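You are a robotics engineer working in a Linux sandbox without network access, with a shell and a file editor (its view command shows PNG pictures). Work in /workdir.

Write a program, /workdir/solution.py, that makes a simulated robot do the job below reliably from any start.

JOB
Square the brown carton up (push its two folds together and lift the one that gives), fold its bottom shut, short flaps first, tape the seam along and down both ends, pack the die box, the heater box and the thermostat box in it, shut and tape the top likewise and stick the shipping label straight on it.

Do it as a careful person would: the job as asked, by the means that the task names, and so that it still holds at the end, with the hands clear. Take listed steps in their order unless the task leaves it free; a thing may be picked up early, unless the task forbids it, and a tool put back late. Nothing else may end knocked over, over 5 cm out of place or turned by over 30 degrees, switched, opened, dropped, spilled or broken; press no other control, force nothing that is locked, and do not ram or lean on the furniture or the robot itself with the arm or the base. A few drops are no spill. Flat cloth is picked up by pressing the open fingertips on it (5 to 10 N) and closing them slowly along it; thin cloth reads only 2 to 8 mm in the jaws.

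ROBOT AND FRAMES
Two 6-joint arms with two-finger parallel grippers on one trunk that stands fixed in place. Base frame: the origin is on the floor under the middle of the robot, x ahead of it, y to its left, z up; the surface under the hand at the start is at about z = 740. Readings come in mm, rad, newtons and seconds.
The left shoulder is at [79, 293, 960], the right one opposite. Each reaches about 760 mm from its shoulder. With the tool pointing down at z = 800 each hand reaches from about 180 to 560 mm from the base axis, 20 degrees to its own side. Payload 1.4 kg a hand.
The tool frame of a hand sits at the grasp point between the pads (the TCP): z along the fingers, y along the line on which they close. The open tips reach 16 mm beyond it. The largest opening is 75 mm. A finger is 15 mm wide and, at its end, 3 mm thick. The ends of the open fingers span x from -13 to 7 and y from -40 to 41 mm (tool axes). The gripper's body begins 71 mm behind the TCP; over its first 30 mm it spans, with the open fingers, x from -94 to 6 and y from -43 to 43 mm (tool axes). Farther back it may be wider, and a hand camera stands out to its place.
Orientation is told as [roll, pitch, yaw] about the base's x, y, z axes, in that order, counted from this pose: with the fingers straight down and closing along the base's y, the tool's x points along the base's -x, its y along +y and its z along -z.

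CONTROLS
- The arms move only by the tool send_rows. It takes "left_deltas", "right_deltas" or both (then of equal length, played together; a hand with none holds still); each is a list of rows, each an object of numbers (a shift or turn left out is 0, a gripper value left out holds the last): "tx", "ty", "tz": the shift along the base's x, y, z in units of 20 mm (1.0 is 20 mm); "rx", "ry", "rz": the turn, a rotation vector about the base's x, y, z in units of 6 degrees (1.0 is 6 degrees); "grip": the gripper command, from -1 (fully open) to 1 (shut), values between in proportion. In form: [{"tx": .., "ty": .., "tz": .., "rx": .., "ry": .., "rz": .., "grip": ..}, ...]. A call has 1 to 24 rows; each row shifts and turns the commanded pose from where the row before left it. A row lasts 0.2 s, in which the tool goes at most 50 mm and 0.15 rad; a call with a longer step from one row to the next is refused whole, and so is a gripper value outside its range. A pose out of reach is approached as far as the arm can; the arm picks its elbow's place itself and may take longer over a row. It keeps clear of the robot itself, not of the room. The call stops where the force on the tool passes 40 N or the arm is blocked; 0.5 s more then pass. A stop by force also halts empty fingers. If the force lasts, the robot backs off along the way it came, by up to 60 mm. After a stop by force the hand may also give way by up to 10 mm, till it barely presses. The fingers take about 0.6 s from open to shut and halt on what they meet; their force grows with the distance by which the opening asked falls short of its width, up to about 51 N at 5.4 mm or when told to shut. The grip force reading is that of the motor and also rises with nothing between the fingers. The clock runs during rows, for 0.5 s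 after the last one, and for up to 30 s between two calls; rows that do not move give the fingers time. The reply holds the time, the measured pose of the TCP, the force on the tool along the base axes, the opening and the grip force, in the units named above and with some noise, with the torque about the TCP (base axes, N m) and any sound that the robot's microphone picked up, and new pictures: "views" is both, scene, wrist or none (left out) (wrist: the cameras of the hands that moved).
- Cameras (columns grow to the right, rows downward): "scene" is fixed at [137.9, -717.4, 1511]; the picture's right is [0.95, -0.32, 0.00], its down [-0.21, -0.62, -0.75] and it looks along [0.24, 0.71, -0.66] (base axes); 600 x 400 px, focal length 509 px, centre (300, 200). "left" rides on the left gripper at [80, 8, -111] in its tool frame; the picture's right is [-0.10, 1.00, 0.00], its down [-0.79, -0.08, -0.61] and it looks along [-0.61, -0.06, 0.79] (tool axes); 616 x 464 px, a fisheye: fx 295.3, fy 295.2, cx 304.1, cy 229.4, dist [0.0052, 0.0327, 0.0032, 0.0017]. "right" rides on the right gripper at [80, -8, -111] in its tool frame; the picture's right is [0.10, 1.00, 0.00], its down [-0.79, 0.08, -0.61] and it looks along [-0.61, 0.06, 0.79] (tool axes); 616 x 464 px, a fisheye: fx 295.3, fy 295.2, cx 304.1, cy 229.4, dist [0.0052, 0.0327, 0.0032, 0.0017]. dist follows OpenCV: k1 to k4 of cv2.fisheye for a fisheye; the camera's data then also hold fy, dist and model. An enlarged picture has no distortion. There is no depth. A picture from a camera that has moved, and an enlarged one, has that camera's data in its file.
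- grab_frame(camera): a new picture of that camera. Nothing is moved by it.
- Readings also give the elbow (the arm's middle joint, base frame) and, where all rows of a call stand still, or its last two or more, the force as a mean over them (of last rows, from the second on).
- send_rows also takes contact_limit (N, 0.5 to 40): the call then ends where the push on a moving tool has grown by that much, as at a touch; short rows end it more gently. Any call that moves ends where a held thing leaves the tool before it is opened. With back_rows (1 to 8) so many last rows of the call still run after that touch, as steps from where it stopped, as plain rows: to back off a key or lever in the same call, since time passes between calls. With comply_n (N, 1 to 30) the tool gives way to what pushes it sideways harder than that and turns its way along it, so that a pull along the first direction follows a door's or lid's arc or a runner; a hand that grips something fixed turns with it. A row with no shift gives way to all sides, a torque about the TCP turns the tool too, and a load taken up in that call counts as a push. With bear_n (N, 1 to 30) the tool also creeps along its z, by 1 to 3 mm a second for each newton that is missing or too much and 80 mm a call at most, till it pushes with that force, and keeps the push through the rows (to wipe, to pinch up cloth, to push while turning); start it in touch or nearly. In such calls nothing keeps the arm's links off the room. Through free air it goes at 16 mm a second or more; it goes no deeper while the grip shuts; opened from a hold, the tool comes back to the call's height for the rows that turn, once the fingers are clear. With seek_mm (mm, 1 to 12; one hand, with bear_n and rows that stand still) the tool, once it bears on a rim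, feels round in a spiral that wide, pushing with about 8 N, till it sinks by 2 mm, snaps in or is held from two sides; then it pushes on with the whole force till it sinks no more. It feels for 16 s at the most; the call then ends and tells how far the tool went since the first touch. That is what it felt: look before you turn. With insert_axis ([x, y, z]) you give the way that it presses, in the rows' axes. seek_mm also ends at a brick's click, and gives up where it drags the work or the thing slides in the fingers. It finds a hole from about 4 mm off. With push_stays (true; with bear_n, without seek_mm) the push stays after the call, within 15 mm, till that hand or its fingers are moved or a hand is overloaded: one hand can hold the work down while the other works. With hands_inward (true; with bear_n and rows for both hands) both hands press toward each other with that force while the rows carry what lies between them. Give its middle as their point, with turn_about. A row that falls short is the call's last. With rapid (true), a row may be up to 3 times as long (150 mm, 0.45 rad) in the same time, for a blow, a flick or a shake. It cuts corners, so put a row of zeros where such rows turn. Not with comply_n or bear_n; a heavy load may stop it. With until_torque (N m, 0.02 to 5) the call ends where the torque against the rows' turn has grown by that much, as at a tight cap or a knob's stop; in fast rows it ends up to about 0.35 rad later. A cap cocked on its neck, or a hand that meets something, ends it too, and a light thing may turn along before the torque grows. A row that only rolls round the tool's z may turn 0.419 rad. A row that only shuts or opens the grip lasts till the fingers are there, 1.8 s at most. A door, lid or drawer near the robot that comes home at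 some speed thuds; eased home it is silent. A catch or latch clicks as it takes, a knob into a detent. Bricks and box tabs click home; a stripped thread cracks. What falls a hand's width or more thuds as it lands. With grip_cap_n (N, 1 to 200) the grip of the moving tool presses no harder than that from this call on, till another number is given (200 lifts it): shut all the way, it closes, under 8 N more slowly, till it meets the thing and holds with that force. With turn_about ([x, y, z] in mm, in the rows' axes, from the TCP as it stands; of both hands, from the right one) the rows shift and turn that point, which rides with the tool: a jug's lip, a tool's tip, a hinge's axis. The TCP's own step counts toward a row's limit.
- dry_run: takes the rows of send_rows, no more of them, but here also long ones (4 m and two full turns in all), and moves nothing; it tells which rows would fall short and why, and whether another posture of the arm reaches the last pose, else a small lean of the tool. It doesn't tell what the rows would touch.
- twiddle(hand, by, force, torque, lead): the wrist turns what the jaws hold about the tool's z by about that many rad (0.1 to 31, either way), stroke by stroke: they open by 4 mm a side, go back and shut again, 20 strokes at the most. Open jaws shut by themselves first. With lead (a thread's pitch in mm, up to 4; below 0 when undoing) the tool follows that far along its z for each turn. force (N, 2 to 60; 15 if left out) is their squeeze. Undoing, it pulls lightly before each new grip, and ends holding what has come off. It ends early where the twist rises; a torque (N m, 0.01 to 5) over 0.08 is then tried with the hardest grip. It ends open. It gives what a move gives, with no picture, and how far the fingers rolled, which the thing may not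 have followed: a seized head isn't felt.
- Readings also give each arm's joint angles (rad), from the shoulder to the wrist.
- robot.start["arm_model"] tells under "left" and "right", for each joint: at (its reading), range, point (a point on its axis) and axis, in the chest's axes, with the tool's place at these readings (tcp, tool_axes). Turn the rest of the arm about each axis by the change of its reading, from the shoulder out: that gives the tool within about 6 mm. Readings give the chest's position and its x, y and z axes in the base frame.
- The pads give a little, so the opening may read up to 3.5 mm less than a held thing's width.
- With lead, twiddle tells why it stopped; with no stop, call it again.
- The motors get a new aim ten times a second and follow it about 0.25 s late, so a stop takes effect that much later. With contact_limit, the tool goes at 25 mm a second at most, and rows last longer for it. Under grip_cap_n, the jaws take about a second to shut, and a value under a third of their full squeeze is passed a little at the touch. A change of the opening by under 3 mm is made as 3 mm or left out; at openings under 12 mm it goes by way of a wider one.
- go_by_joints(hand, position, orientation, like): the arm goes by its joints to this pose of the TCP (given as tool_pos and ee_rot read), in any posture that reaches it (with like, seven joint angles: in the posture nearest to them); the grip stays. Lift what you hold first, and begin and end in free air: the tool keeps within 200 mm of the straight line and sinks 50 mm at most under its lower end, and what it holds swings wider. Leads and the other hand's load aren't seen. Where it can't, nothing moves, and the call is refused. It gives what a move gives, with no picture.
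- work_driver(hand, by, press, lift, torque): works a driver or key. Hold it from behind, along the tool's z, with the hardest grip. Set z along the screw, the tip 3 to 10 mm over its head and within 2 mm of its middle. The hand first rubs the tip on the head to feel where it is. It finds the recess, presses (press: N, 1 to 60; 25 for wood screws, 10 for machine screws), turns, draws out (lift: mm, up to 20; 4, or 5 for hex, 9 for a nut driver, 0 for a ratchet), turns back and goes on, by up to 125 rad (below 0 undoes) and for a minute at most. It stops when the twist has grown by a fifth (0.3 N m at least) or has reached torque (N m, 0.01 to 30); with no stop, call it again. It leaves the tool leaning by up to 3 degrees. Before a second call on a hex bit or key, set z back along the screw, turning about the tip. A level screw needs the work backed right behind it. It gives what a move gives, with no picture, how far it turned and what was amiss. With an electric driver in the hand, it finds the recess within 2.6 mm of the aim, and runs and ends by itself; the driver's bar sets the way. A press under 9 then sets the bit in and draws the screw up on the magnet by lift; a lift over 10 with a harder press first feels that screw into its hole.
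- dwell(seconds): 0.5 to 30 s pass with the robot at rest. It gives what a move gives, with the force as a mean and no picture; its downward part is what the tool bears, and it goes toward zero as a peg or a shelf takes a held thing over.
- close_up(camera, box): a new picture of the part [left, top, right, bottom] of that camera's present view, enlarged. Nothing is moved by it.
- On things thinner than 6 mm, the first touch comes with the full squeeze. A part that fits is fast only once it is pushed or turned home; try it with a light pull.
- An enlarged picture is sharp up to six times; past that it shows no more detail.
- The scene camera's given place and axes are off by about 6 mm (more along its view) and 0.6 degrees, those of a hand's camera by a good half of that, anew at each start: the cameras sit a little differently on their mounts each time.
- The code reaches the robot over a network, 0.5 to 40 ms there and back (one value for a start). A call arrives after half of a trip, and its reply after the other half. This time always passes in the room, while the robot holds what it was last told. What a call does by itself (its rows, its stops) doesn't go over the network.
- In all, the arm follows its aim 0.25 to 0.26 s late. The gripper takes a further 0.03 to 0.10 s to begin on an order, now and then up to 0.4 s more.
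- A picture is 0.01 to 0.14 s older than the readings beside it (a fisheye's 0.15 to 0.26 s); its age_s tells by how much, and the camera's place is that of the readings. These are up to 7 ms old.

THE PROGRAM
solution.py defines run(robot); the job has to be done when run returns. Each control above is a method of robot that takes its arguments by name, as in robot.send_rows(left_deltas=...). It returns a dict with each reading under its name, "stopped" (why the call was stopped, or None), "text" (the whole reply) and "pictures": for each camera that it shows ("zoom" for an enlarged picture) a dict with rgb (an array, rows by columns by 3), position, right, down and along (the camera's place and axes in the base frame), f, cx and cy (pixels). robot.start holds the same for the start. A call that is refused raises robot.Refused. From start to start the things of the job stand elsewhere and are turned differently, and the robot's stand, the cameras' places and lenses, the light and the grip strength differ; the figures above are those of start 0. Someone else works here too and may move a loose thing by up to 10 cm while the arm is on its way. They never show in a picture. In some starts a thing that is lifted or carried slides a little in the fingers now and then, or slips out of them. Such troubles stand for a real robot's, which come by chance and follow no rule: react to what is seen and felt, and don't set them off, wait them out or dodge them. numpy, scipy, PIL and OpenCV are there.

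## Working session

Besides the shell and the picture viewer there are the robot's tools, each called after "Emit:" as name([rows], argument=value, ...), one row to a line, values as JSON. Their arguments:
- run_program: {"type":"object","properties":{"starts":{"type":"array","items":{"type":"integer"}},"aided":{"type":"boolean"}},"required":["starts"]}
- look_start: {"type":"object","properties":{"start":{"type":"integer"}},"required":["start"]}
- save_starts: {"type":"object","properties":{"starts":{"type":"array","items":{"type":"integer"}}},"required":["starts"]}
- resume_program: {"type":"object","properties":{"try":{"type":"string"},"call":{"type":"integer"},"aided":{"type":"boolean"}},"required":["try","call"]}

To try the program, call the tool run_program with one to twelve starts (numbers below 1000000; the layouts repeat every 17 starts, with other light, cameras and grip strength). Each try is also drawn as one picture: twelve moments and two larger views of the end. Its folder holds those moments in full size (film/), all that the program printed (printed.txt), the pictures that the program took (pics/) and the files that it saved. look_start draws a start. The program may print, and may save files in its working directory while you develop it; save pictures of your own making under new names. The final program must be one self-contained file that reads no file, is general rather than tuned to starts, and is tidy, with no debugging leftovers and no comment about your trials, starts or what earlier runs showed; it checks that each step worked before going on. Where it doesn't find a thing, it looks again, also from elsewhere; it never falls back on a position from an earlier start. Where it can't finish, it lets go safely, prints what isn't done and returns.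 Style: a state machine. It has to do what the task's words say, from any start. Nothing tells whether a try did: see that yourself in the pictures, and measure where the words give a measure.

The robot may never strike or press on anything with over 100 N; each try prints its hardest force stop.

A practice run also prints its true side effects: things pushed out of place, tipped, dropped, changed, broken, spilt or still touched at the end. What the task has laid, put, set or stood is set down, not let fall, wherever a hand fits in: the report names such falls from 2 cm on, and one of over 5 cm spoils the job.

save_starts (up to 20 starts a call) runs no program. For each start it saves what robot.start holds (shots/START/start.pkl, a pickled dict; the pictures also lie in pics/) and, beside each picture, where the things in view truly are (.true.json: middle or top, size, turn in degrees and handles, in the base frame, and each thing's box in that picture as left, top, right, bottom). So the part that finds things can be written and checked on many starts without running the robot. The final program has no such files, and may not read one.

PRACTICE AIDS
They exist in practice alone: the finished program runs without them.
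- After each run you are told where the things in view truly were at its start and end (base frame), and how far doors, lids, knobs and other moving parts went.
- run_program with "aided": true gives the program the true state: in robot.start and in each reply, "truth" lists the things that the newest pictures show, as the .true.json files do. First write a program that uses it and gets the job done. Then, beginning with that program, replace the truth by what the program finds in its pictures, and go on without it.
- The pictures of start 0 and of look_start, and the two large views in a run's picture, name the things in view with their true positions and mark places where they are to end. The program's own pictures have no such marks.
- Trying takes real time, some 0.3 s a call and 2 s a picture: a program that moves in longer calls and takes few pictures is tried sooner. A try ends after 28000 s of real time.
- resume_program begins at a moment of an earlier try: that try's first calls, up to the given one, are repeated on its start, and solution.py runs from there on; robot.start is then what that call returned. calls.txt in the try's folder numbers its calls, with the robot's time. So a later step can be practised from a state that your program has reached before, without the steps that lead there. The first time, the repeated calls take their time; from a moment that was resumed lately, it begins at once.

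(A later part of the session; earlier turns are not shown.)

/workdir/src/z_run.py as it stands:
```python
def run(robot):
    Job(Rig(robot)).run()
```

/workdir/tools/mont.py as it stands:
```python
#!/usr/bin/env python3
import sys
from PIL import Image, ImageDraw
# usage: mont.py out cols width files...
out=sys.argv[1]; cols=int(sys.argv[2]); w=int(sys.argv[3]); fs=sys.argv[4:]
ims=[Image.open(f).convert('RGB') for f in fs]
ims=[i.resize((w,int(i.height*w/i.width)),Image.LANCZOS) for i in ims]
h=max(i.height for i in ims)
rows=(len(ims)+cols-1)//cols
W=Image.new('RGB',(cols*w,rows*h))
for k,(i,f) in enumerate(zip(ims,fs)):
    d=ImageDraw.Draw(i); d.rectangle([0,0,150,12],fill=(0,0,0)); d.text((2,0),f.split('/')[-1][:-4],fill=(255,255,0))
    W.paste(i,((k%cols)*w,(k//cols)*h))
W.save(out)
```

Emit:
run_program(starts=[7,3,11,4], aided=true)

```text
start 7: the program ran to its end; ended at 220 s after 140 calls; force stops 0; side effects: none; picture: runs/063_start7/film.png
truly, at the start (base frame, mm): brown carton middle [395.0, -84.0, 742.0], turned -103.0 degrees; die box middle [309.0, 111.0, 760.0], turned -2.0 degrees; brown carton inside top [351.0, -74.0, 813.0], turned -103.0 degrees; heater box middle [246.0, 216.0, 758.0], turned -96.0 degrees; thermostat box middle [367.0, 236.0, 759.0], turned -125.0 degrees; shipping label middle [493.0, 194.0, 815.0], turned -114.0 degrees; label feeder middle [517.0, 184.0, 777.0], turned -114.0 degrees; brown carton left bottom flap middle [321.0, -36.0, 748.0], turned to 0.0 degrees (shut 90.0, open 0.0); brown carton front bottom flap middle [310.0, -65.0, 742.0], turned to 0.0 degrees (shut 90.0, open 0.0); brown carton left wall middle [401.0, -55.0, 748.0], turned to 2.0 degrees (shut 90.0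, open 0.0); brown carton back bottom flap middle [280.0, -201.0, 751.0], turned to 0.0 degrees (shut 90.0, open 0.0); brown carton back wall middle [364.0, -220.0, 751.0], turned to 178.0 degrees (shut 90.0, open 0.0); brown carton left top flap middle [482.0, -73.0, 748.0], turned to 0.0 degrees (shut 90.0, open 0.0); brown carton front top flap middle [479.0, -103.0, 742.0], turned to 0.0 degrees (shut 90.0, open 0.0); brown carton back top flap middle [448.0, -239.0, 751.0], turned to 0.0 degrees (shut 90.0, open 0.0); leaflet middle [675.0, -159.0, 873.0], turned -77.0 degrees
truly, at the end (base frame, mm): brown carton middle [416.0, -124.0, 861.0], turned -81.0 degrees; die box middle [309.0, 111.0, 760.0], turned -2.0 degrees; brown carton inside top [486.0, -113.0, 906.0], turned -81.0 degrees; heater box middle [246.0, 216.0, 758.0], turned -96.0 degrees; thermostat box middle [367.0, 236.0, 759.0], turned -125.0 degrees; shipping label middle [493.0, 194.0, 815.0], turned -114.0 degrees; brown carton left bottom flap middle [472.0, -18.0, 944.0], turned to 0.0 degrees (shut 90.0, open 0.0); brown carton front bottom flap middle [416.0, -124.0, 948.0], turned to 0.2 degrees (shut 90.0, open 0.0); brown carton left wall middle [472.0, -18.0, 861.0], turned to 85.1 degrees (shut 90.0, open 0.0); brown carton back bottom flap middle [559.0, -114.0, 948.0], turned to -0.0 degrees (shut 90.0, open 0.0); brown carton left top flap middle [472.0, -18.0, 779.0], turned to -0.0 degrees (shut 90.0, open 0.0); brown carton front top flap middle [416.0, -124.0, 775.0], turned to 1.1 degrees (shut 90.0, open 0.0); brown carton right bottom flap middle [503.0, -220.0, 944.0], turned to 0.0 degrees (shut 90.0, open 0.0); brown carton back wall middle [559.0, -114.0, 861.0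], turned to 94.9 degrees (shut 90.0, open 0.0); brown carton right wall middle [503.0, -220.0, 861.0], turned to 85.1 degrees (shut 90.0, open 0.0); brown carton back top flap middle [558.0, -114.0, 775.0], turned to 1.3 degrees (shut 90.0, open 0.0)
truly, parts that move: brown carton left bottom flap turns from 90 (shut) to 0 (open) degrees: 0 at the start, 0 to 0 on the way, 0 at the end; brown carton front bottom flap turns from 90 (shut) to 0 (open) degrees: 0 at the start, 0 to 0.2 on the way, 0.2 at the end; brown carton left wall turns from 90 (shut) to 0 (open) degrees: 2 at the start, 2 to 135 on the way, 85.1 at the end; brown carton back bottom flap turns from 90 (shut) to 0 (open) degrees: 0 at the start, 0 to 0 on the way, -0 at the end; brown carton back wall turns from 90 (shut) to 0 (open) degrees: 178 at the start, 45 to 178 on the way, 94.9 at the end; brown carton left top flap turns from 90 (shut) to 0 (open) degrees: 0 at the start, 0 to 0 on the way, -0 at the end; brown carton front top flap turns from 90 (shut) to 0 (open) degrees: 0 at the start, 0 to 1.1 on the way, 1.1 at the end; brown carton back top flap turns from 90 (shut) to 0 (open) degrees: 0 at the start, 0 to 1.3 on the way, 1.3 at the end
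stand up: can't find the carton
stand up: can't find the carton
stand up: can't find the carton
stand up: can't find the carton
stand up: can't find the carton
calls 140 t 220

start 3: the program ran to its end; ended at 127 s after 97 calls; force stops 0; side effects: none; picture: runs/063_start3/film.png
truly, at the start (base frame, mm): brown carton middle [361.0, -120.0, 742.0], turned -126.0 degrees; die box middle [385.0, 81.0, 760.0], turned -60.0 degrees; brown carton inside top [324.0, -94.0, 813.0], turned -126.0 degrees; heater box middle [283.0, 313.0, 758.0], turned -129.0 degrees; thermostat box middle [363.0, 203.0, 759.0], turned -85.0 degrees; shipping label middle [493.0, 151.0, 815.0], turned -90.0 degrees; brown carton left bottom flap middle [311.0, -48.0, 748.0], turned to 0.0 degrees (shut 90.0, open 0.0); brown carton left wall middle [378.0, -96.0, 748.0], turned to 2.0 degrees (shut 90.0, open 0.0); brown carton front bottom flap middle [290.0, -70.0, 742.0], turned to 0.0 degrees (shut 90.0, open 0.0); brown carton back wall middle [279.0, -234.0, 751.0], turned to 178.0 degrees (shut 90.0, open 0.0); brown carton back bottom flap middle [209.0, -184.0, 751.0], turned to 0.0 degrees (shut 90.0, open 0.0); brown carton left top flap middle [445.0, -144.0, 748.0], turned to 0.0 degrees (shut 90.0, open 0.0); label feeder middle [519.0, 151.0, 777.0], turned -90.0 degrees; brown carton front top flap middle [431.0, -171.0, 742.0], turned to 0.0 degrees (shut 90.0, open 0.0); brown carton back top flap middle [349.0, -284.0, 751.0], turned to 0.0 degrees (shut 90.0, open 0.0); red tape gun middle [440.0, -452.0, 769.0], turned -2.0 degrees
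truly, at the end (base frame, mm): brown carton middle [361.0, -120.0, 742.0], turned -126.0 degrees; die box middle [263.0, 137.0, 760.0], turned -90.0 degrees; brown carton inside top [324.0, -94.0, 813.0], turned -126.0 degrees; heater box middle [283.0, 313.0, 758.0], turned -129.0 degrees; thermostat box middle [363.0, 203.0, 759.0], turned -85.0 degrees; shipping label middle [493.0, 151.0, 815.0], turned -90.0 degrees; brown carton left wall middle [378.0, -96.0, 748.0], turned to 2.0 degrees (shut 90.0, open 0.0); brown carton right wall middle [262.0, -259.0, 744.0], turned to 2.0 degrees (shut 90.0, open 0.0); brown carton back wall middle [279.0, -234.0, 751.0], turned to 178.0 degrees (shut 90.0, open 0.0); brown carton left bottom flap middle [311.0, -48.0, 748.0], turned to 0.0 degrees (shut 90.0, open 0.0); brown carton left top flap middle [445.0, -144.0, 748.0], turned to 0.0 degrees (shut 90.0, open 0.0); brown carton back top flap middle [349.0, -284.0, 751.0], turned to 0.0 degrees (shut 90.0, open 0.0); brown carton front bottom flap middle [290.0, -70.0, 742.0], turned to 0.0 degrees (shut 90.0, open 0.0); brown carton front top flap middle [431.0, -171.0, 742.0], turned to 0.0 degrees (shut 90.0, open 0.0); brown carton back bottom flap middle [209.0, -184.0, 751.0], turned to 0.0 degrees (shut 90.0, open 0.0); label feeder middle [519.0, 151.0, 777.0], turned -90.0 degrees
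truly, parts that move: brown carton left bottom flap turns from 90 (shut) to 0 (open) degrees: 0 at the start, 0 to 0 on the way, 0 at the end; brown carton left wall turns from 90 (shut) to 0 (open) degrees: 2 at the start, 2 to 2 on the way, 2 at the end; brown carton front bottom flap turns from 90 (shut) to 0 (open) degrees: 0 at the start, 0 to 0 on the way, 0 at the end; brown carton back wall turns from 90 (shut) to 0 (open) degrees: 178 at the start, 178 to 178 on the way, 178 at the end; brown carton back bottom flap turns from 90 (shut) to 0 (open) degrees: 0 at the start, 0 to 0 on the way, 0 at the end; brown carton left top flap turns from 90 (shut) to 0 (open) degrees: 0 at the start, 0 to 0 on the way, 0 at the end; brown carton front top flap turns from 90 (shut) to 0 (open) degrees: 0 at the start, 0 to 0 on the way, 0 at the end; brown carton back top flap turns from 90 (shut) to 0 (open) degrees: 0 at the start, 0 to 0 on the way, 0 at the end
square up: the left and right hand was stopped: out of reach
square up: the left and right hand was stopped: out of reach
square up: the left and right hand was stopped: out of reach
square up: the left and right hand was stopped: out of reach
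square up: the left and right hand was stopped: out of reach
calls 97 t 127

start 11: the program ran to its end; ended at 908 s after 154 calls; force stops 0; side effects: none; picture: runs/063_start11/film.png
truly, at the start (base frame, mm): die box middle [212.0, 156.0, 760.0], turned -121.0 degrees; brown carton inside top [430.0, -81.0, 813.0], turned 179.0 degrees; heater box middle [341.0, 222.0, 758.0], turned -165.0 degrees; thermostat box middle [443.0, 64.0, 759.0], turned -47.0 degrees; shipping label middle [460.0, 195.0, 815.0], turned -90.0 degrees; brown carton back wall middle [289.0, -122.0, 751.0], turned to 178.0 degrees (shut 90.0, open 0.0); brown carton back bottom flap middle [291.0, -36.0, 751.0], turned to 0.0 degrees (shut 90.0, open 0.0); label feeder middle [486.0, 195.0, 777.0], turned -90.0 degrees; brown carton back top flap middle [287.0, -208.0, 751.0], turned to 0.0 degrees (shut 90.0, open 0.0); brown carton left wall middle [459.0, -126.0, 748.0], turned to 2.0 degrees (shut 90.0, open 0.0); brown carton front bottom flap middle [431.0, -39.0, 742.0], turned to 0.0 degrees (shut 90.0, open 0.0); brown carton front top flap middle [427.0, -212.0, 742.0], turned to 0.0 degrees (shut 90.0, open 0.0); brown carton left bottom flap middle [461.0, -44.0, 748.0], turned to 0.0 degrees (shut 90.0, open 0.0); brown carton left top flap middle [457.0, -209.0, 748.0], turned to 0.0 degrees (shut 90.0, open 0.0); red tape gun middle [364.0, -466.0, 769.0], turned 10.0 degrees; leaflet middle [729.0, -170.0, 873.0], turned -90.0 degrees
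truly, at the end (base frame, mm): brown carton middle [429.0, -125.0, 742.0], turned 179.0 degrees; die box middle [212.0, 156.0, 760.0], turned -121.0 degrees; brown carton inside top [430.0, -81.0, 813.0], turned 179.0 degrees; heater box middle [341.0, 222.0, 758.0], turned -165.0 degrees; thermostat box middle [443.0, 64.0, 759.0], turned -47.0 degrees; shipping label middle [460.0, 195.0, 815.0], turned -90.0 degrees; brown carton back top flap middle [287.0, -208.0, 751.0], turned to 0.0 degrees (shut 90.0, open 0.0); brown carton back wall middle [289.0, -122.0, 751.0], turned to 178.0 degrees (shut 90.0, open 0.0); label feeder middle [486.0, 195.0, 777.0], turned -90.0 degrees; brown carton right bottom flap middle [261.0, -39.0, 744.0], turned to -0.0 degrees (shut 90.0, open 0.0); brown carton back bottom flap middle [291.0, -36.0, 751.0], turned to 0.0 degrees (shut 90.0, open 0.0); brown carton front top flap middle [427.0, -212.0, 742.0], turned to 0.0 degrees (shut 90.0, open 0.0); brown carton left top flap middle [457.0, -209.0, 748.0], turned to 0.0 degrees (shut 90.0, open 0.0); brown carton left wall middle [459.0, -126.0, 748.0], turned to 2.0 degrees (shut 90.0, open 0.0); red tape gun middle [364.0, -466.0, 769.0], turned 10.0 degrees; brown carton front bottom flap middle [431.0, -39.0, 742.0], turned to 0.0 degrees (shut 90.0, open 0.0)
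truly, parts that move: brown carton back wall turns from 90 (shut) to 0 (open) degrees: 178 at the start, 178 to 178 on the way, 178 at the end; brown carton back bottom flap turns from 90 (shut) to 0 (open) degrees: 0 at the start, 0 to 0 on the way, 0 at the end; brown carton back top flap turns from 90 (shut) to 0 (open) degrees: 0 at the start, 0 to 0 on the way, 0 at the end; brown carton left wall turns from 90 (shut) to 0 (open) degrees: 2 at the start, 2 to 2 on the way, 2 at the end; brown carton front bottom flap turns from 90 (shut) to 0 (open) degrees: 0 at the start, 0 to 0 on the way, 0 at the end; brown carton front top flap turns from 90 (shut) to 0 (open) degrees: 0 at the start, 0 to 0 on the way, 0 at the end; brown carton left bottom flap turns from 90 (shut) to 0 (open) degrees: 0 at the start, 0 to 0 on the way, 0 at the end; brown carton left top flap turns from 90 (shut) to 0 (open) degrees: 0 at the start, 0 to 0 on the way, 0 at the end
survey: can't find the die box
survey: can't find the die box
survey: can't find the die box
survey: can't find the die box
survey: can't find the die box
calls 154 t 908

start 4: the program ran to its end; ended at 329 s after 230 calls; force stops 0; side effects: none; picture: runs/063_start4/film.png
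truly, at the start (base frame, mm): brown carton middle [420.0, -60.0, 742.0], turned -78.0 degrees; die box middle [342.0, 129.0, 760.0], turned -169.0 degrees; brown carton inside top [377.0, -69.0, 813.0], turned -78.0 degrees; heater box middle [417.0, 368.0, 758.0], turned -17.0 degrees; thermostat box middle [333.0, 237.0, 759.0], turned 17.0 degrees; shipping label middle [516.0, 141.0, 815.0], turned -75.0 degrees; brown carton left bottom flap middle [334.0, -48.0, 748.0], turned to 0.0 degrees (shut 90.0, open 0.0); brown carton front bottom flap middle [336.0, -78.0, 742.0], turned to 0.0 degrees (shut 90.0, open 0.0); label feeder middle [541.0, 148.0, 777.0], turned -75.0 degrees; brown carton left wall middle [414.0, -31.0, 748.0], turned to 2.0 degrees (shut 90.0, open 0.0); brown carton back bottom flap middle [364.0, -215.0, 751.0], turned to 0.0 degrees (shut 90.0, open 0.0); brown carton left top flap middle [495.0, -14.0, 748.0], turned to 0.0 degrees (shut 90.0, open 0.0); brown carton back wall middle [449.0, -197.0, 751.0], turned to 178.0 degrees (shut 90.0, open 0.0); brown carton front top flap middle [505.0, -43.0, 742.0], turned to 0.0 degrees (shut 90.0, open 0.0); brown carton back top flap middle [533.0, -180.0, 751.0], turned to 0.0 degrees (shut 90.0, open 0.0); red tape gun middle [432.0, -400.0, 769.0], turned 32.0 degrees
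truly, at the end (base frame, mm): brown carton middle [333.0, -93.0, 861.0], turned -86.0 degrees; die box middle [342.0, 129.0, 760.0], turned -169.0 degrees; brown carton inside top [405.0, -89.0, 906.0], turned -86.0 degrees; heater box middle [417.0, 368.0, 758.0], turned -17.0 degrees; thermostat box middle [333.0, 237.0, 759.0], turned 17.0 degrees; shipping label middle [516.0, 141.0, 815.0], turned -75.0 degrees; brown carton right bottom flap middle [412.0, -192.0, 944.0], turned to 0.1 degrees (shut 90.0, open 0.0); brown carton left bottom flap middle [400.0, -24.0, 915.0], turned to 78.3 degrees (shut 90.0, open 0.0); brown carton front bottom flap middle [333.0, -93.0, 948.0], turned to 0.1 degrees (shut 90.0, open 0.0); brown carton back bottom flap middle [477.0, -87.0, 948.0], turned to -0.6 degrees (shut 90.0, open 0.0); brown carton left wall middle [399.0, 11.0, 861.0], turned to 88.5 degrees (shut 90.0, open 0.0); brown carton right wall middle [412.0, -192.0, 861.0], turned to 88.5 degrees (shut 90.0, open 0.0); brown carton back wall middle [477.0, -87.0, 861.0], turned to 91.5 degrees (shut 90.0, open 0.0); brown carton left top flap middle [399.0, 11.0, 779.0], turned to 1.2 degrees (shut 90.0, open 0.0); brown carton right top flap middle [412.0, -192.0, 779.0], turned to 0.0 degrees (shut 90.0, open 0.0); brown carton front top flap middle [334.0, -93.0, 775.0], turned to 0.8 degrees (shut 90.0, open 0.0)
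truly, parts that move: brown carton left bottom flap turns from 90 (shut) to 0 (open) degrees: 0 at the start, 0 to 133.3 on the way, 78.3 at the end; brown carton front bottom flap turns from 90 (shut) to 0 (open) degrees: 0 at the start, 0 to 0.1 on the way, 0.1 at the end; brown carton left wall turns from 90 (shut) to 0 (open) degrees: 2 at the start, 2 to 135 on the way, 88.5 at the end; brown carton back bottom flap turns from 90 (shut) to 0 (open) degrees: 0 at the start, -0.6 to 0 on the way, -0.6 at the end; brown carton left top flap turns from 90 (shut) to 0 (open) degrees: 0 at the start, 0 to 1.4 on the way, 1.2 at the end; brown carton back wall turns from 90 (shut) to 0 (open) degrees: 178 at the start, 45 to 178 on the way, 91.5 at the end; brown carton front top flap turns from 90 (shut) to 0 (open) degrees: 0 at the start, 0 to 3.4 on the way, 0.8 at the end; brown carton back top flap turns from 90 (shut) to 0 (open) degrees: 0 at the start, 0 to 0.6 on the way, 0.6 at the end
square up: the carton isn't between the fingers
fold short flaps: the carton has moved
fold short flaps: the carton is no longer where it was
fold short flaps: the carton has moved
fold short flaps: the carton has moved
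fold short flaps: the carton has moved
calls 230 t 329
```

```bash
cd /workdir && sed -n '/=== stand_up/,$p' runs/063_start7/log.txt | head -24 | cut -c1-200; echo; sed -n '/=== square_up/,$p' runs/063_start3/log.txt | grep -A9 -m1 clamp | cut -c1-220;  echo; grep -B7 -m1 TROUBLE runs/063_start4/log.txt | cut -c1-200; sed -n '/=== fold_short/,$p' runs/063_start4/log.txt | head -44 | grep -v "pic right" | cut -c1-200
```

```text
=== stand_up call 69 t130
[70] t133 make_way:667<locate:1088<stand_up:1630 | r [ 371 -287 1227] e[-3.9 -0.4 5.5] r1 F[ 1 0 -2] g0
[71] pic scene C[392,-73,742]y-87t0 lw=81
   LOCATE carton x=[391. -84. -87.  81.   0.   0.   0.   0.] err=[-2.  -0.5 -0.2]
[72] t136 clamp:1192<roll_carton:1278<stand_up:1632 | l [353 49 874] e[ 2.5 -1.1 1.1] r0 F[ 3 -1 -1] g0 | r [ 361 -210 868] e[-3.1 -0.2 -5 ] r2 F[-0 0 0] g0
[73] pic left lw=81
[74] pic right lw=81
   RECHECK carton x=[392. -87. -87.  81.   0.   0.   0.   0.] err=[-0.2 -2.7  0.3] m0.99 s0.67 n285
[76] t139 clamp:1194<roll_carton:1278<stand_up:1632 | l [352 43 774] e[ 1 -1.2 1 ] r1 F[-1 2 0] g0 | r [ 364 -203 773] e[1 1 0.2] r1 F[ 0 -1 -0] g0
[76] t139 clamp:1194<roll_carton:1278<stand_up:1632 | l [352 43 774] e[ 1 -1.2 1 ] r1 F[-1 2 0] g0 | r [ 364 -203 773] e[1 1 0.2] r1 F[ 0 -1 -0] g0
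[77] t141 clamp:1198<roll_carton:1278<stand_up:1632 | l [350 25 775] e[-1.7 0.7 1.5] r1 F[0 3 0] g0 | r [ 364 -183 775] e[1.3 1 2.1] r1 F[ 1 -3 -1] g0
[78] t144 clamp:1203<roll_carton:1278<stand_up:1632 | l [328 -25 899] e[-1 -1 -2.1] r0 F[-0 5 -2] g0 | r [ 342 -230 905] e[3.1 1.6 3.8] r1 F[ 1 -4 -2] g0
[79] t146 clamp:1203<roll_carton:1278<stand_up:1632 | l [338 -26 897] e[-1.2 -2.6 4.8] r1 F[-3 7 3] g0 | r [ 351 -231 892] e[ 1.9 0.1 -0.5] r1 F[-1 -6 0] g0
[80] t147 clamp:1205<roll_carton:1278<stand_up:1632 | l [338 -4 895] e[-0 -0.7 0.4] r0 F[ 2 -2 -1] g0 | r [ 348 -250 892] e[-2 0.9 -2.8] r1 F[-1 2 -1] g0
[81] t148 clamp:1206<roll_carton:1278<stand_up:1632 | l [337 1 997] e[-0.4 -1.6 4.5] r1 F[-1 1 -2] g0 | r [ 353 -258 996] e[ 2.3 -0.9 4.1] r2 F[-0 1 -1] g0
[82] pic scene C[415,-123,861]y-81t90 lw=85
[83] pic scene C[415,-123,861]y-81t90 lw=85
[84] t152 peek:1064<locate:1088<stand_up:1633 | r [ 338 -148 1002] e[-1 2.5 -3.6] r1 F[-2 -2 -0] g0
[85] pic right C[415,-123,861]y-81t90 lw=85
[86] pic right C[415,-123,861]y-81t90 lw=85
[87] t155 peek:1064<locate:1088<stand_up:1633 | l [314 -30 957] e[ 0.8 0.9 -2.7] r1 F[ 2 -2 1] g0
[88] pic left C[415,-123,861]y-81t90 lw=85
[89] t158 peek:1064<locate:1088<stand_up:1633 | l [365 -29 978] e[-0.3 -0.3 -1.9] r1 F[-3 1 -2] g0
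[90] pic left C[415,-123,861]y-81t90 lw=85

[45] t77 clamp:1192<shift_carton:1255<square_up:1576 | l [428 -18 812] e[-0.3 1.7 2.3] r0 F[-4 2 0] g0 | r [ 212 -327 814] e[3.4 0.8 3.7] r1 F[ 2 -2 -0] g0
[46] pic left C[361,-120,742]y-126t0
[47] pic right C[361,-120,742]y-126t0
   RECHECK carton x=[ 318. -172. -126.    2.    0.    0.    0.    0.] err=[-1.9  5.6 -0.8] m0.99 s0.34 n227
[49] t80 clamp:1194<shift_carton:1255<square_up:1576 | r [ 215 -325 766] e[ 3 -2.1 1.2] r1 F[-0 -0 -2] g0
[50] t81 clamp:1194<shift_carton:1255<square_up:1576 | r [ 211 -323 763] e[-1.6 0.4 -1.6] r0 F[-2 1 0] g0
[50] t81 clamp:1194<shift_carton:1255<square_up:1576 | l [423 -23 764] e[-1.3 1.8 -0.5] r1 F[-0 2 1] g0 | r [ 211 -323 763] e[-1.6 0.4 -1.6] r0 F[-2 1 0] g0
[51] TEXT ["right hand out of reach, approached as far as the arm can: row 4 (row 4: the arm would meet the robot's body; short by 5.0 mm and 0.0 rad)"]
[51] t82 clamp:1196<shift_carton:1255<square_up:1576 | l [425 -26 742] e[0 0 0] r0 F[-0 3 8] g0 | r [ 209 -321 744] e[0 0 0] r0 F[-0 -2 7] g0
TROUBLE the left and right hand was stopped: out of reach ['square_up:1576', 'shift_carton:1255', 'clamp:1196', 'go:1186', 'move:1891', 'move:351', 'send:386']

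   RECHECK carton x=[ 434. -134.  -79.    2.    0.    0.    0.    0.] err=[-0.6 -4.5 -0.3] m0.99 s0.40 n254
[38] t61 clamp:1194<shift_carton:1255<square_up:1576 | l [398 46 764] e[ 0.6 -0.1 -0.9] r0 F[0 0 1] g0 | r [ 472 -312 765] e[ 0.1 1 -0.4] r0 F[ 1 -0 1] g0
[38] t61 clamp:1194<shift_carton:1255<square_up:1576 | l [398 46 764] e[ 0.6 -0.1 -0.9] r0 F[0 0 1] g0 | r [ 472 -312 765] e[ 0.1 1 -0.4] r0 F[ 1 -0 1] g0
[39] t62 clamp:1196<shift_carton:1255<square_up:1576 | l [396 47 743] e[-1.6 1.4 8.5] r0 F[-2 2 9] g0 | r [ 470 -312 743] e[-1.5 0.8 8.9] r0 F[-1 -1 7] g0
[40] t64 clamp:1198<shift_carton:1255<square_up:1576 | l [402 33 746] e[ 2.2 -1.3 3.4] r1 F[ 0 4 -1] g0 | r [ 470 -304 744] e[ 0.8 -3.1 0.7] r1 F[ 1 -6 -2] g0
[41] t66 clamp:1203<shift_carton:1255<square_up:1576 | l [392 19 750] e[-1 2.4 -2.8] r0 F[-3 9 0] g0 | r [ 415 -324 750] e[-0.7 0.9 -3.3] r1 F[ 4 -6 -1] g0
[42] t69 clamp:1203<shift_carton:1255<square_up:1576 | l [382 -55 769] e[ -1.4 -39.6 16.4] r8 F[-1 2 1] g0 | r [ 333 -331 753] e[-3.5 23.3 0.1] r5 F[ 2 -0 -1] g0
TROUBLE the carton isn't between the fingers ['square_up:1576', 'shift_carton:1255', 'clamp:1204', 'check:1190', 'expect:25']
=== fold_short_flaps call 96 t168
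[97] pic scene C[365,-117,861]y-94t90 lw=87
   LOCATE carton x=[ 439. -130.  -94.   87.    0.    0.    0.    0.] err=[ 2.2 -4.6  0.1]
[98] t171 clamp:1192<shift_carton:1255<turn_carton:126 | l [446 3 964] e[-0.5 2.8 -4.9] r1 F[-5 1 -2] g0
[99] t173 clamp:1192<shift_carton:1255<turn_carton:126 | r [ 430 -261 968] e[-0.4 -1.7 -1.5] r0 F[ 0 -0 1] g0
[100] pic left C[365,-117,861]y-94t90 lw=87
   RECHECK carton x=[ 438. -129.  -94.   87.    0.    0.    0.    0.] err=[ 1.4 -3.8  0. ] m0.92 s0.62 n267
[103] t176 clamp:1194<shift_carton:1255<turn_carton:126 | r [ 434 -254 880] e[ 2.7 -0.2 0.7] r1 F[-0 -1 2] g0
[103] t176 clamp:1194<shift_carton:1255<turn_carton:126 | l [448 -7 880] e[ 2 -1.2 1.3] r1 F[0 0 1] g0 | r [ 434 -254 880] e[ 2.7 -0.2 0.7] r1 F[-0 -1 2] g0
[104] t178 clamp:1198<shift_carton:1255<turn_carton:126 | l [446 -28 882] e[ 1 -2 3.2] r1 F[ 3 3 -0] g0 | r [ 433 -234 877] e[ 0.7 -0.4 -1.5] r0 F[ 2 -5 -1] g0
[105] t179 clamp:1203<shift_carton:1255<turn_carton:126 | l [429 -27 882] e[ 2.1 -2.8 -0.6] r1 F[4 4 1] g0 | r [ 419 -232 881] e[-0 -0.4 -2.2] r1 F[ 3 -6 -1] g0
[106] t181 clamp:1203<shift_carton:1255<turn_carton:126 | l [400 -23 882] e[-0 -2.3 -0.8] r1 F[4 3 0] g0 | r [ 398 -230 883] e[-2.3 -0.8 0.1] r1 F[ 4 -6 -0] g0
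[107] t182 clamp:1203<shift_carton:1255<turn_carton:126 | l [400 -24 879] e[-0 -3 0.3] r0 F[2 6 3] g0 | r [ 403 -230 882] e[ 3 -1.1 2.5] r1 F[ 0 -7 1] g0
[108] t183 clamp:1205<shift_carton:1255<turn_carton:126 | l [398 -4 883] e[-1.6 -2.8 0.7] r1 F[ 2 -2 -1] g0 | r [ 400 -248 883] e[0.5 1.4 0.7] r1 F[-4 1 -0] g0
[109] t184 clamp:1206<shift_carton:1255<turn_carton:126 | l [400 3 969] e[ 0.3 -1.7 0.1] r1 F[-1 -0 -2] g0 | r [ 401 -253 967] e[ 1 1.9 -2.1] r1 F[ 0 1 -2] g0
[110] pic scene C[327,-121,861]y-89t90 lw=87
   LOCATE carton x=[ 400. -127.  -89.   87.    0.    0.    0.    0.] err=[ 1.9 -4.9 -0. ]
[111] t186 fold:1305<fold_short_flaps:1643 | l [396 1 997] e[-1.2 1.2 -0.8] r1 F[ 0 0 -2] g0
[112] t188 fold:1305<fold_short_flaps:1643 | r [ 404 -256 996] e[ 0.1 -2.3 -1.8] r1 F[-3 1 -2] g0
[113] pic left C[327,-121,861]y-89t90 lw=87
   RECHECK carton x=[ 398. -126.  -89.   88.   -1.   -0.    1.    1.] err=[-0.6 -4.1 -0. ] m0.92 s0.48 n247
[115] t190 fold:1308<fold_short_flaps:1643 | l [396 -2 967] e[0.6 0.2 2.2] r1 F[ 2 -0 1] g0 | r [ 400 -248 893] e[-0.7 0 1.4] r1 F[ 0 -1 2] g0
[116] t192 fold:1310<fold_short_flaps:1643 | l [396 -65 949] e[-0.7 0.1 -1.7] r0 F[-3 5 2] g0 | r [ 403 -232 891] e[ 2.6 -0.3 -0.7] r1 F[ 4 -3 -1] g0
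[117] t195 fold:1311<fold_short_flaps:1643 | l [391 -66 856] e[-5.2 3.5 -8.6] r2 F[-1 -1 4] g0 | r [ 404 -233 891] e[ 3.1 -0.9 -0.9] r1 F[ 2 -1 -0] g0
[118] t197 fold:1313<fold_short_flaps:1643 | l [395 -59 961] e[-1.3 0.6 -2.2] r1 F[ 0 -0 -2] g0 | r [ 401 -253 898] e[-0 0.5 -0 ] r0 F[-2 2 -0] g0
[119] t199 fold:1314<fold_short_flaps:1643 | l [395 -49 998] e[-0.6 0.4 -0.4] r0 F[-1 -1 -2] g0 | r [ 403 -254 999] e[ 2.4 -0.5 0.7] r1 F[-0 1 -2] g0
[120] t200 fold:1305<fold_short_flaps:1643 | l [396 2 998] e[ 0.8 0.8 -0 ] r0 F[-3 2 -2] g0 | r [ 399 -254 999] e[-1.8 -0.9 1.1] r0 F[ 1 -1 -0] g0
[121] pic left C[335,-91,861]y-81t90 lb=70 lw=89
   RECHECK carton x=[404. -97. -80.  77.  60.   5.   1.  -3.] err=[ -2.4 -15.7   0.5] m0.56 s0.72 n159
TROUBLE the carton has moved ['fold_short_flaps:1643', 'fold:1306', 'recheck:1915', 'recheck:1116', 'expect:25']
=== fold_short_flaps call 122 t200
[123] t202 back_off:1390<recover:1454 | l [ 389 16 1029] e[-0.7 -0.5 -0.5] r0 F[ 0 -1 -2] g0 | r [ 389 -270 1030] e[-0.4 1 1.7] r0 F[-0 1 -1] g0
[124] pic scene C[335,-91,861]y-81t90 lb=70 lw=89
   LOCATE carton x=[408. -86. -81.  89.  52.  13.   0.  -1.] err=[ 1.6 -4.3  0. ]
[125] t204 clamp:1192<shift_carton:1255<turn_carton:126 | l [388 42 971] e[ 0.9 -0.5 1.8] r0 F[ 3 -2 1] g0 | r [ 428 -214 970] e[-0.5 -0.1 0.6] r0 F[ 0 -1 1] g0
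[126] pic left C[335,-91,861]y-81t90 lb=70 lw=89
   RECHECK carton x=[410. -86. -81.  89.  67.  -5.   0.  -2.] err=[ 4. -4. -0.] m0.91 s0.64 n280
[128] t206 clamp:1194<shift_carton:1255<turn_carton:126 | l [389 37 878] e[ 0.5 0.4 -0.7] r0 F[-0 -0 1] g0 | r [ 426 -207 878] e[-1.1 1.7 -1.2] r1 F[ 1 -1 1] g0
[129] t208 clamp:1198<shift_carton:1255<turn_carton:126 | l [391 16 881] e[-0.5 -0.9 1.8] r1 F[ 0 3 -0] g0 | r [ 424 -190 878] e[-0.4 -1.1 -1.2] r0 F[ 2 -4 -1] g0
[130] t209 clamp:1203<shift_carton:1255<turn_carton:126 | l [393 0 882] e[-1.8 -1.9 -1.5] r0 F[-3 7 -1] g0 | r [ 417 -206 881] e[ 2.4 -0.6 -1.8] r0 F[ 3 -5 -1] g0
```

```bash
cd /workdir && grep -A5 -m1 TROUBLE runs/063_start4/log.txt | cut -c1-160; ls runs/063_start11/pics | grep png | sed -n '12,20p' | tr '\n' ' '; python3 tools/mont.py pics/m.png 3 500 runs/063_start7/pics/08{2,3}_*.png runs/063_start7/pics/088_left.png $(ls runs/063_start11/pics/*.png | sed -n '13,15p')
```

```text
TROUBLE the carton isn't between the fingers ['square_up:1576', 'shift_carton:1255', 'clamp:1204', 'check:1190', 'expect:25']
=== square_up call 42 t69
[43] t71 back_off:1390<recover:1454 | l [351 -32 856] e[-0.2 2.3 -5.2] r1 F[-0 0 -2] g0 | r [ 313 -342 852] e[0 3.5 1.6] r0 F[-1 0 -1] g0
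[44] pic scene C[395,-59,742]y-86t0
   LOCATE carton x=[ 400. -133.  -86.    2.    0.    0.    0.    0.] err=[-0.3 -4.   0.1]
[45] t74 clamp:1192<shift_carton:1255<square_up:1576 | l [388 55 812] e[ 1.5 -0.6 1.8] r0 F[ 2 -2 -0] g0 | r [ 414 -321 809] e[ 1.1 0.9 -1.3] r1 F[-2 0 1] g0
017_right.png 019_left.png 022_left.png 024_left.png 027_left.png 029_left.png 032_right.png 034_right.png 037_right.png Traceback (most recent call last):
  File "/workdir/tools/mont.py", line 6, in <module>
    ims=[Image.open(f).convert('RGB') for f in fs]
         ~~~~~~~~~~^^^
    fp = builtins.open(filename, "rb")
FileNotFoundError: [Errno 2] No such file or directory: 'runs/063_start7/pics/082_*.png'
```

View /workdir/pics/m.png

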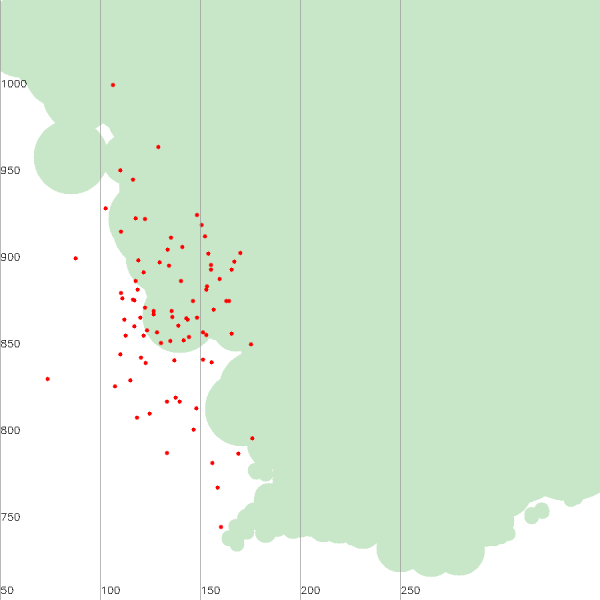

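```bash
cd /workdir && wc -l src/*.py && cat mk.sh
```

```text
   109 src/a_geo.py
   279 src/b_arm.py
   151 src/c_things.py
   128 src/d_space.py
    96 src/dev.py
   242 src/e_see.py
   210 src/f_sight.py
   274 src/g_skill.py
   464 src/h_job.py
    12 src/survey.py
     2 src/z_run.py
  1967 total
#!/bin/bash
# ./mk.sh [dev|final] ; CK=glob STOP=state X=extra.py
cd /workdir
cat src/[a-y]_*.py > solution.py
if [ "$1" = final ]; then cat src/z_run.py >> solution.py; else
cat src/dev.py >> solution.py
[ -n "$X" ] && cat $X >> solution.py
[ -n "$STOP" ] && echo "STOP='$STOP'" >> solution.py
if [ -n "$CK" ]; then f=$(ls $CK); echo "RESUME = '$(base64 -w0 $f)'" >> solution.py; echo $f; fi
fi
python3 -m py_compile solution.py
```

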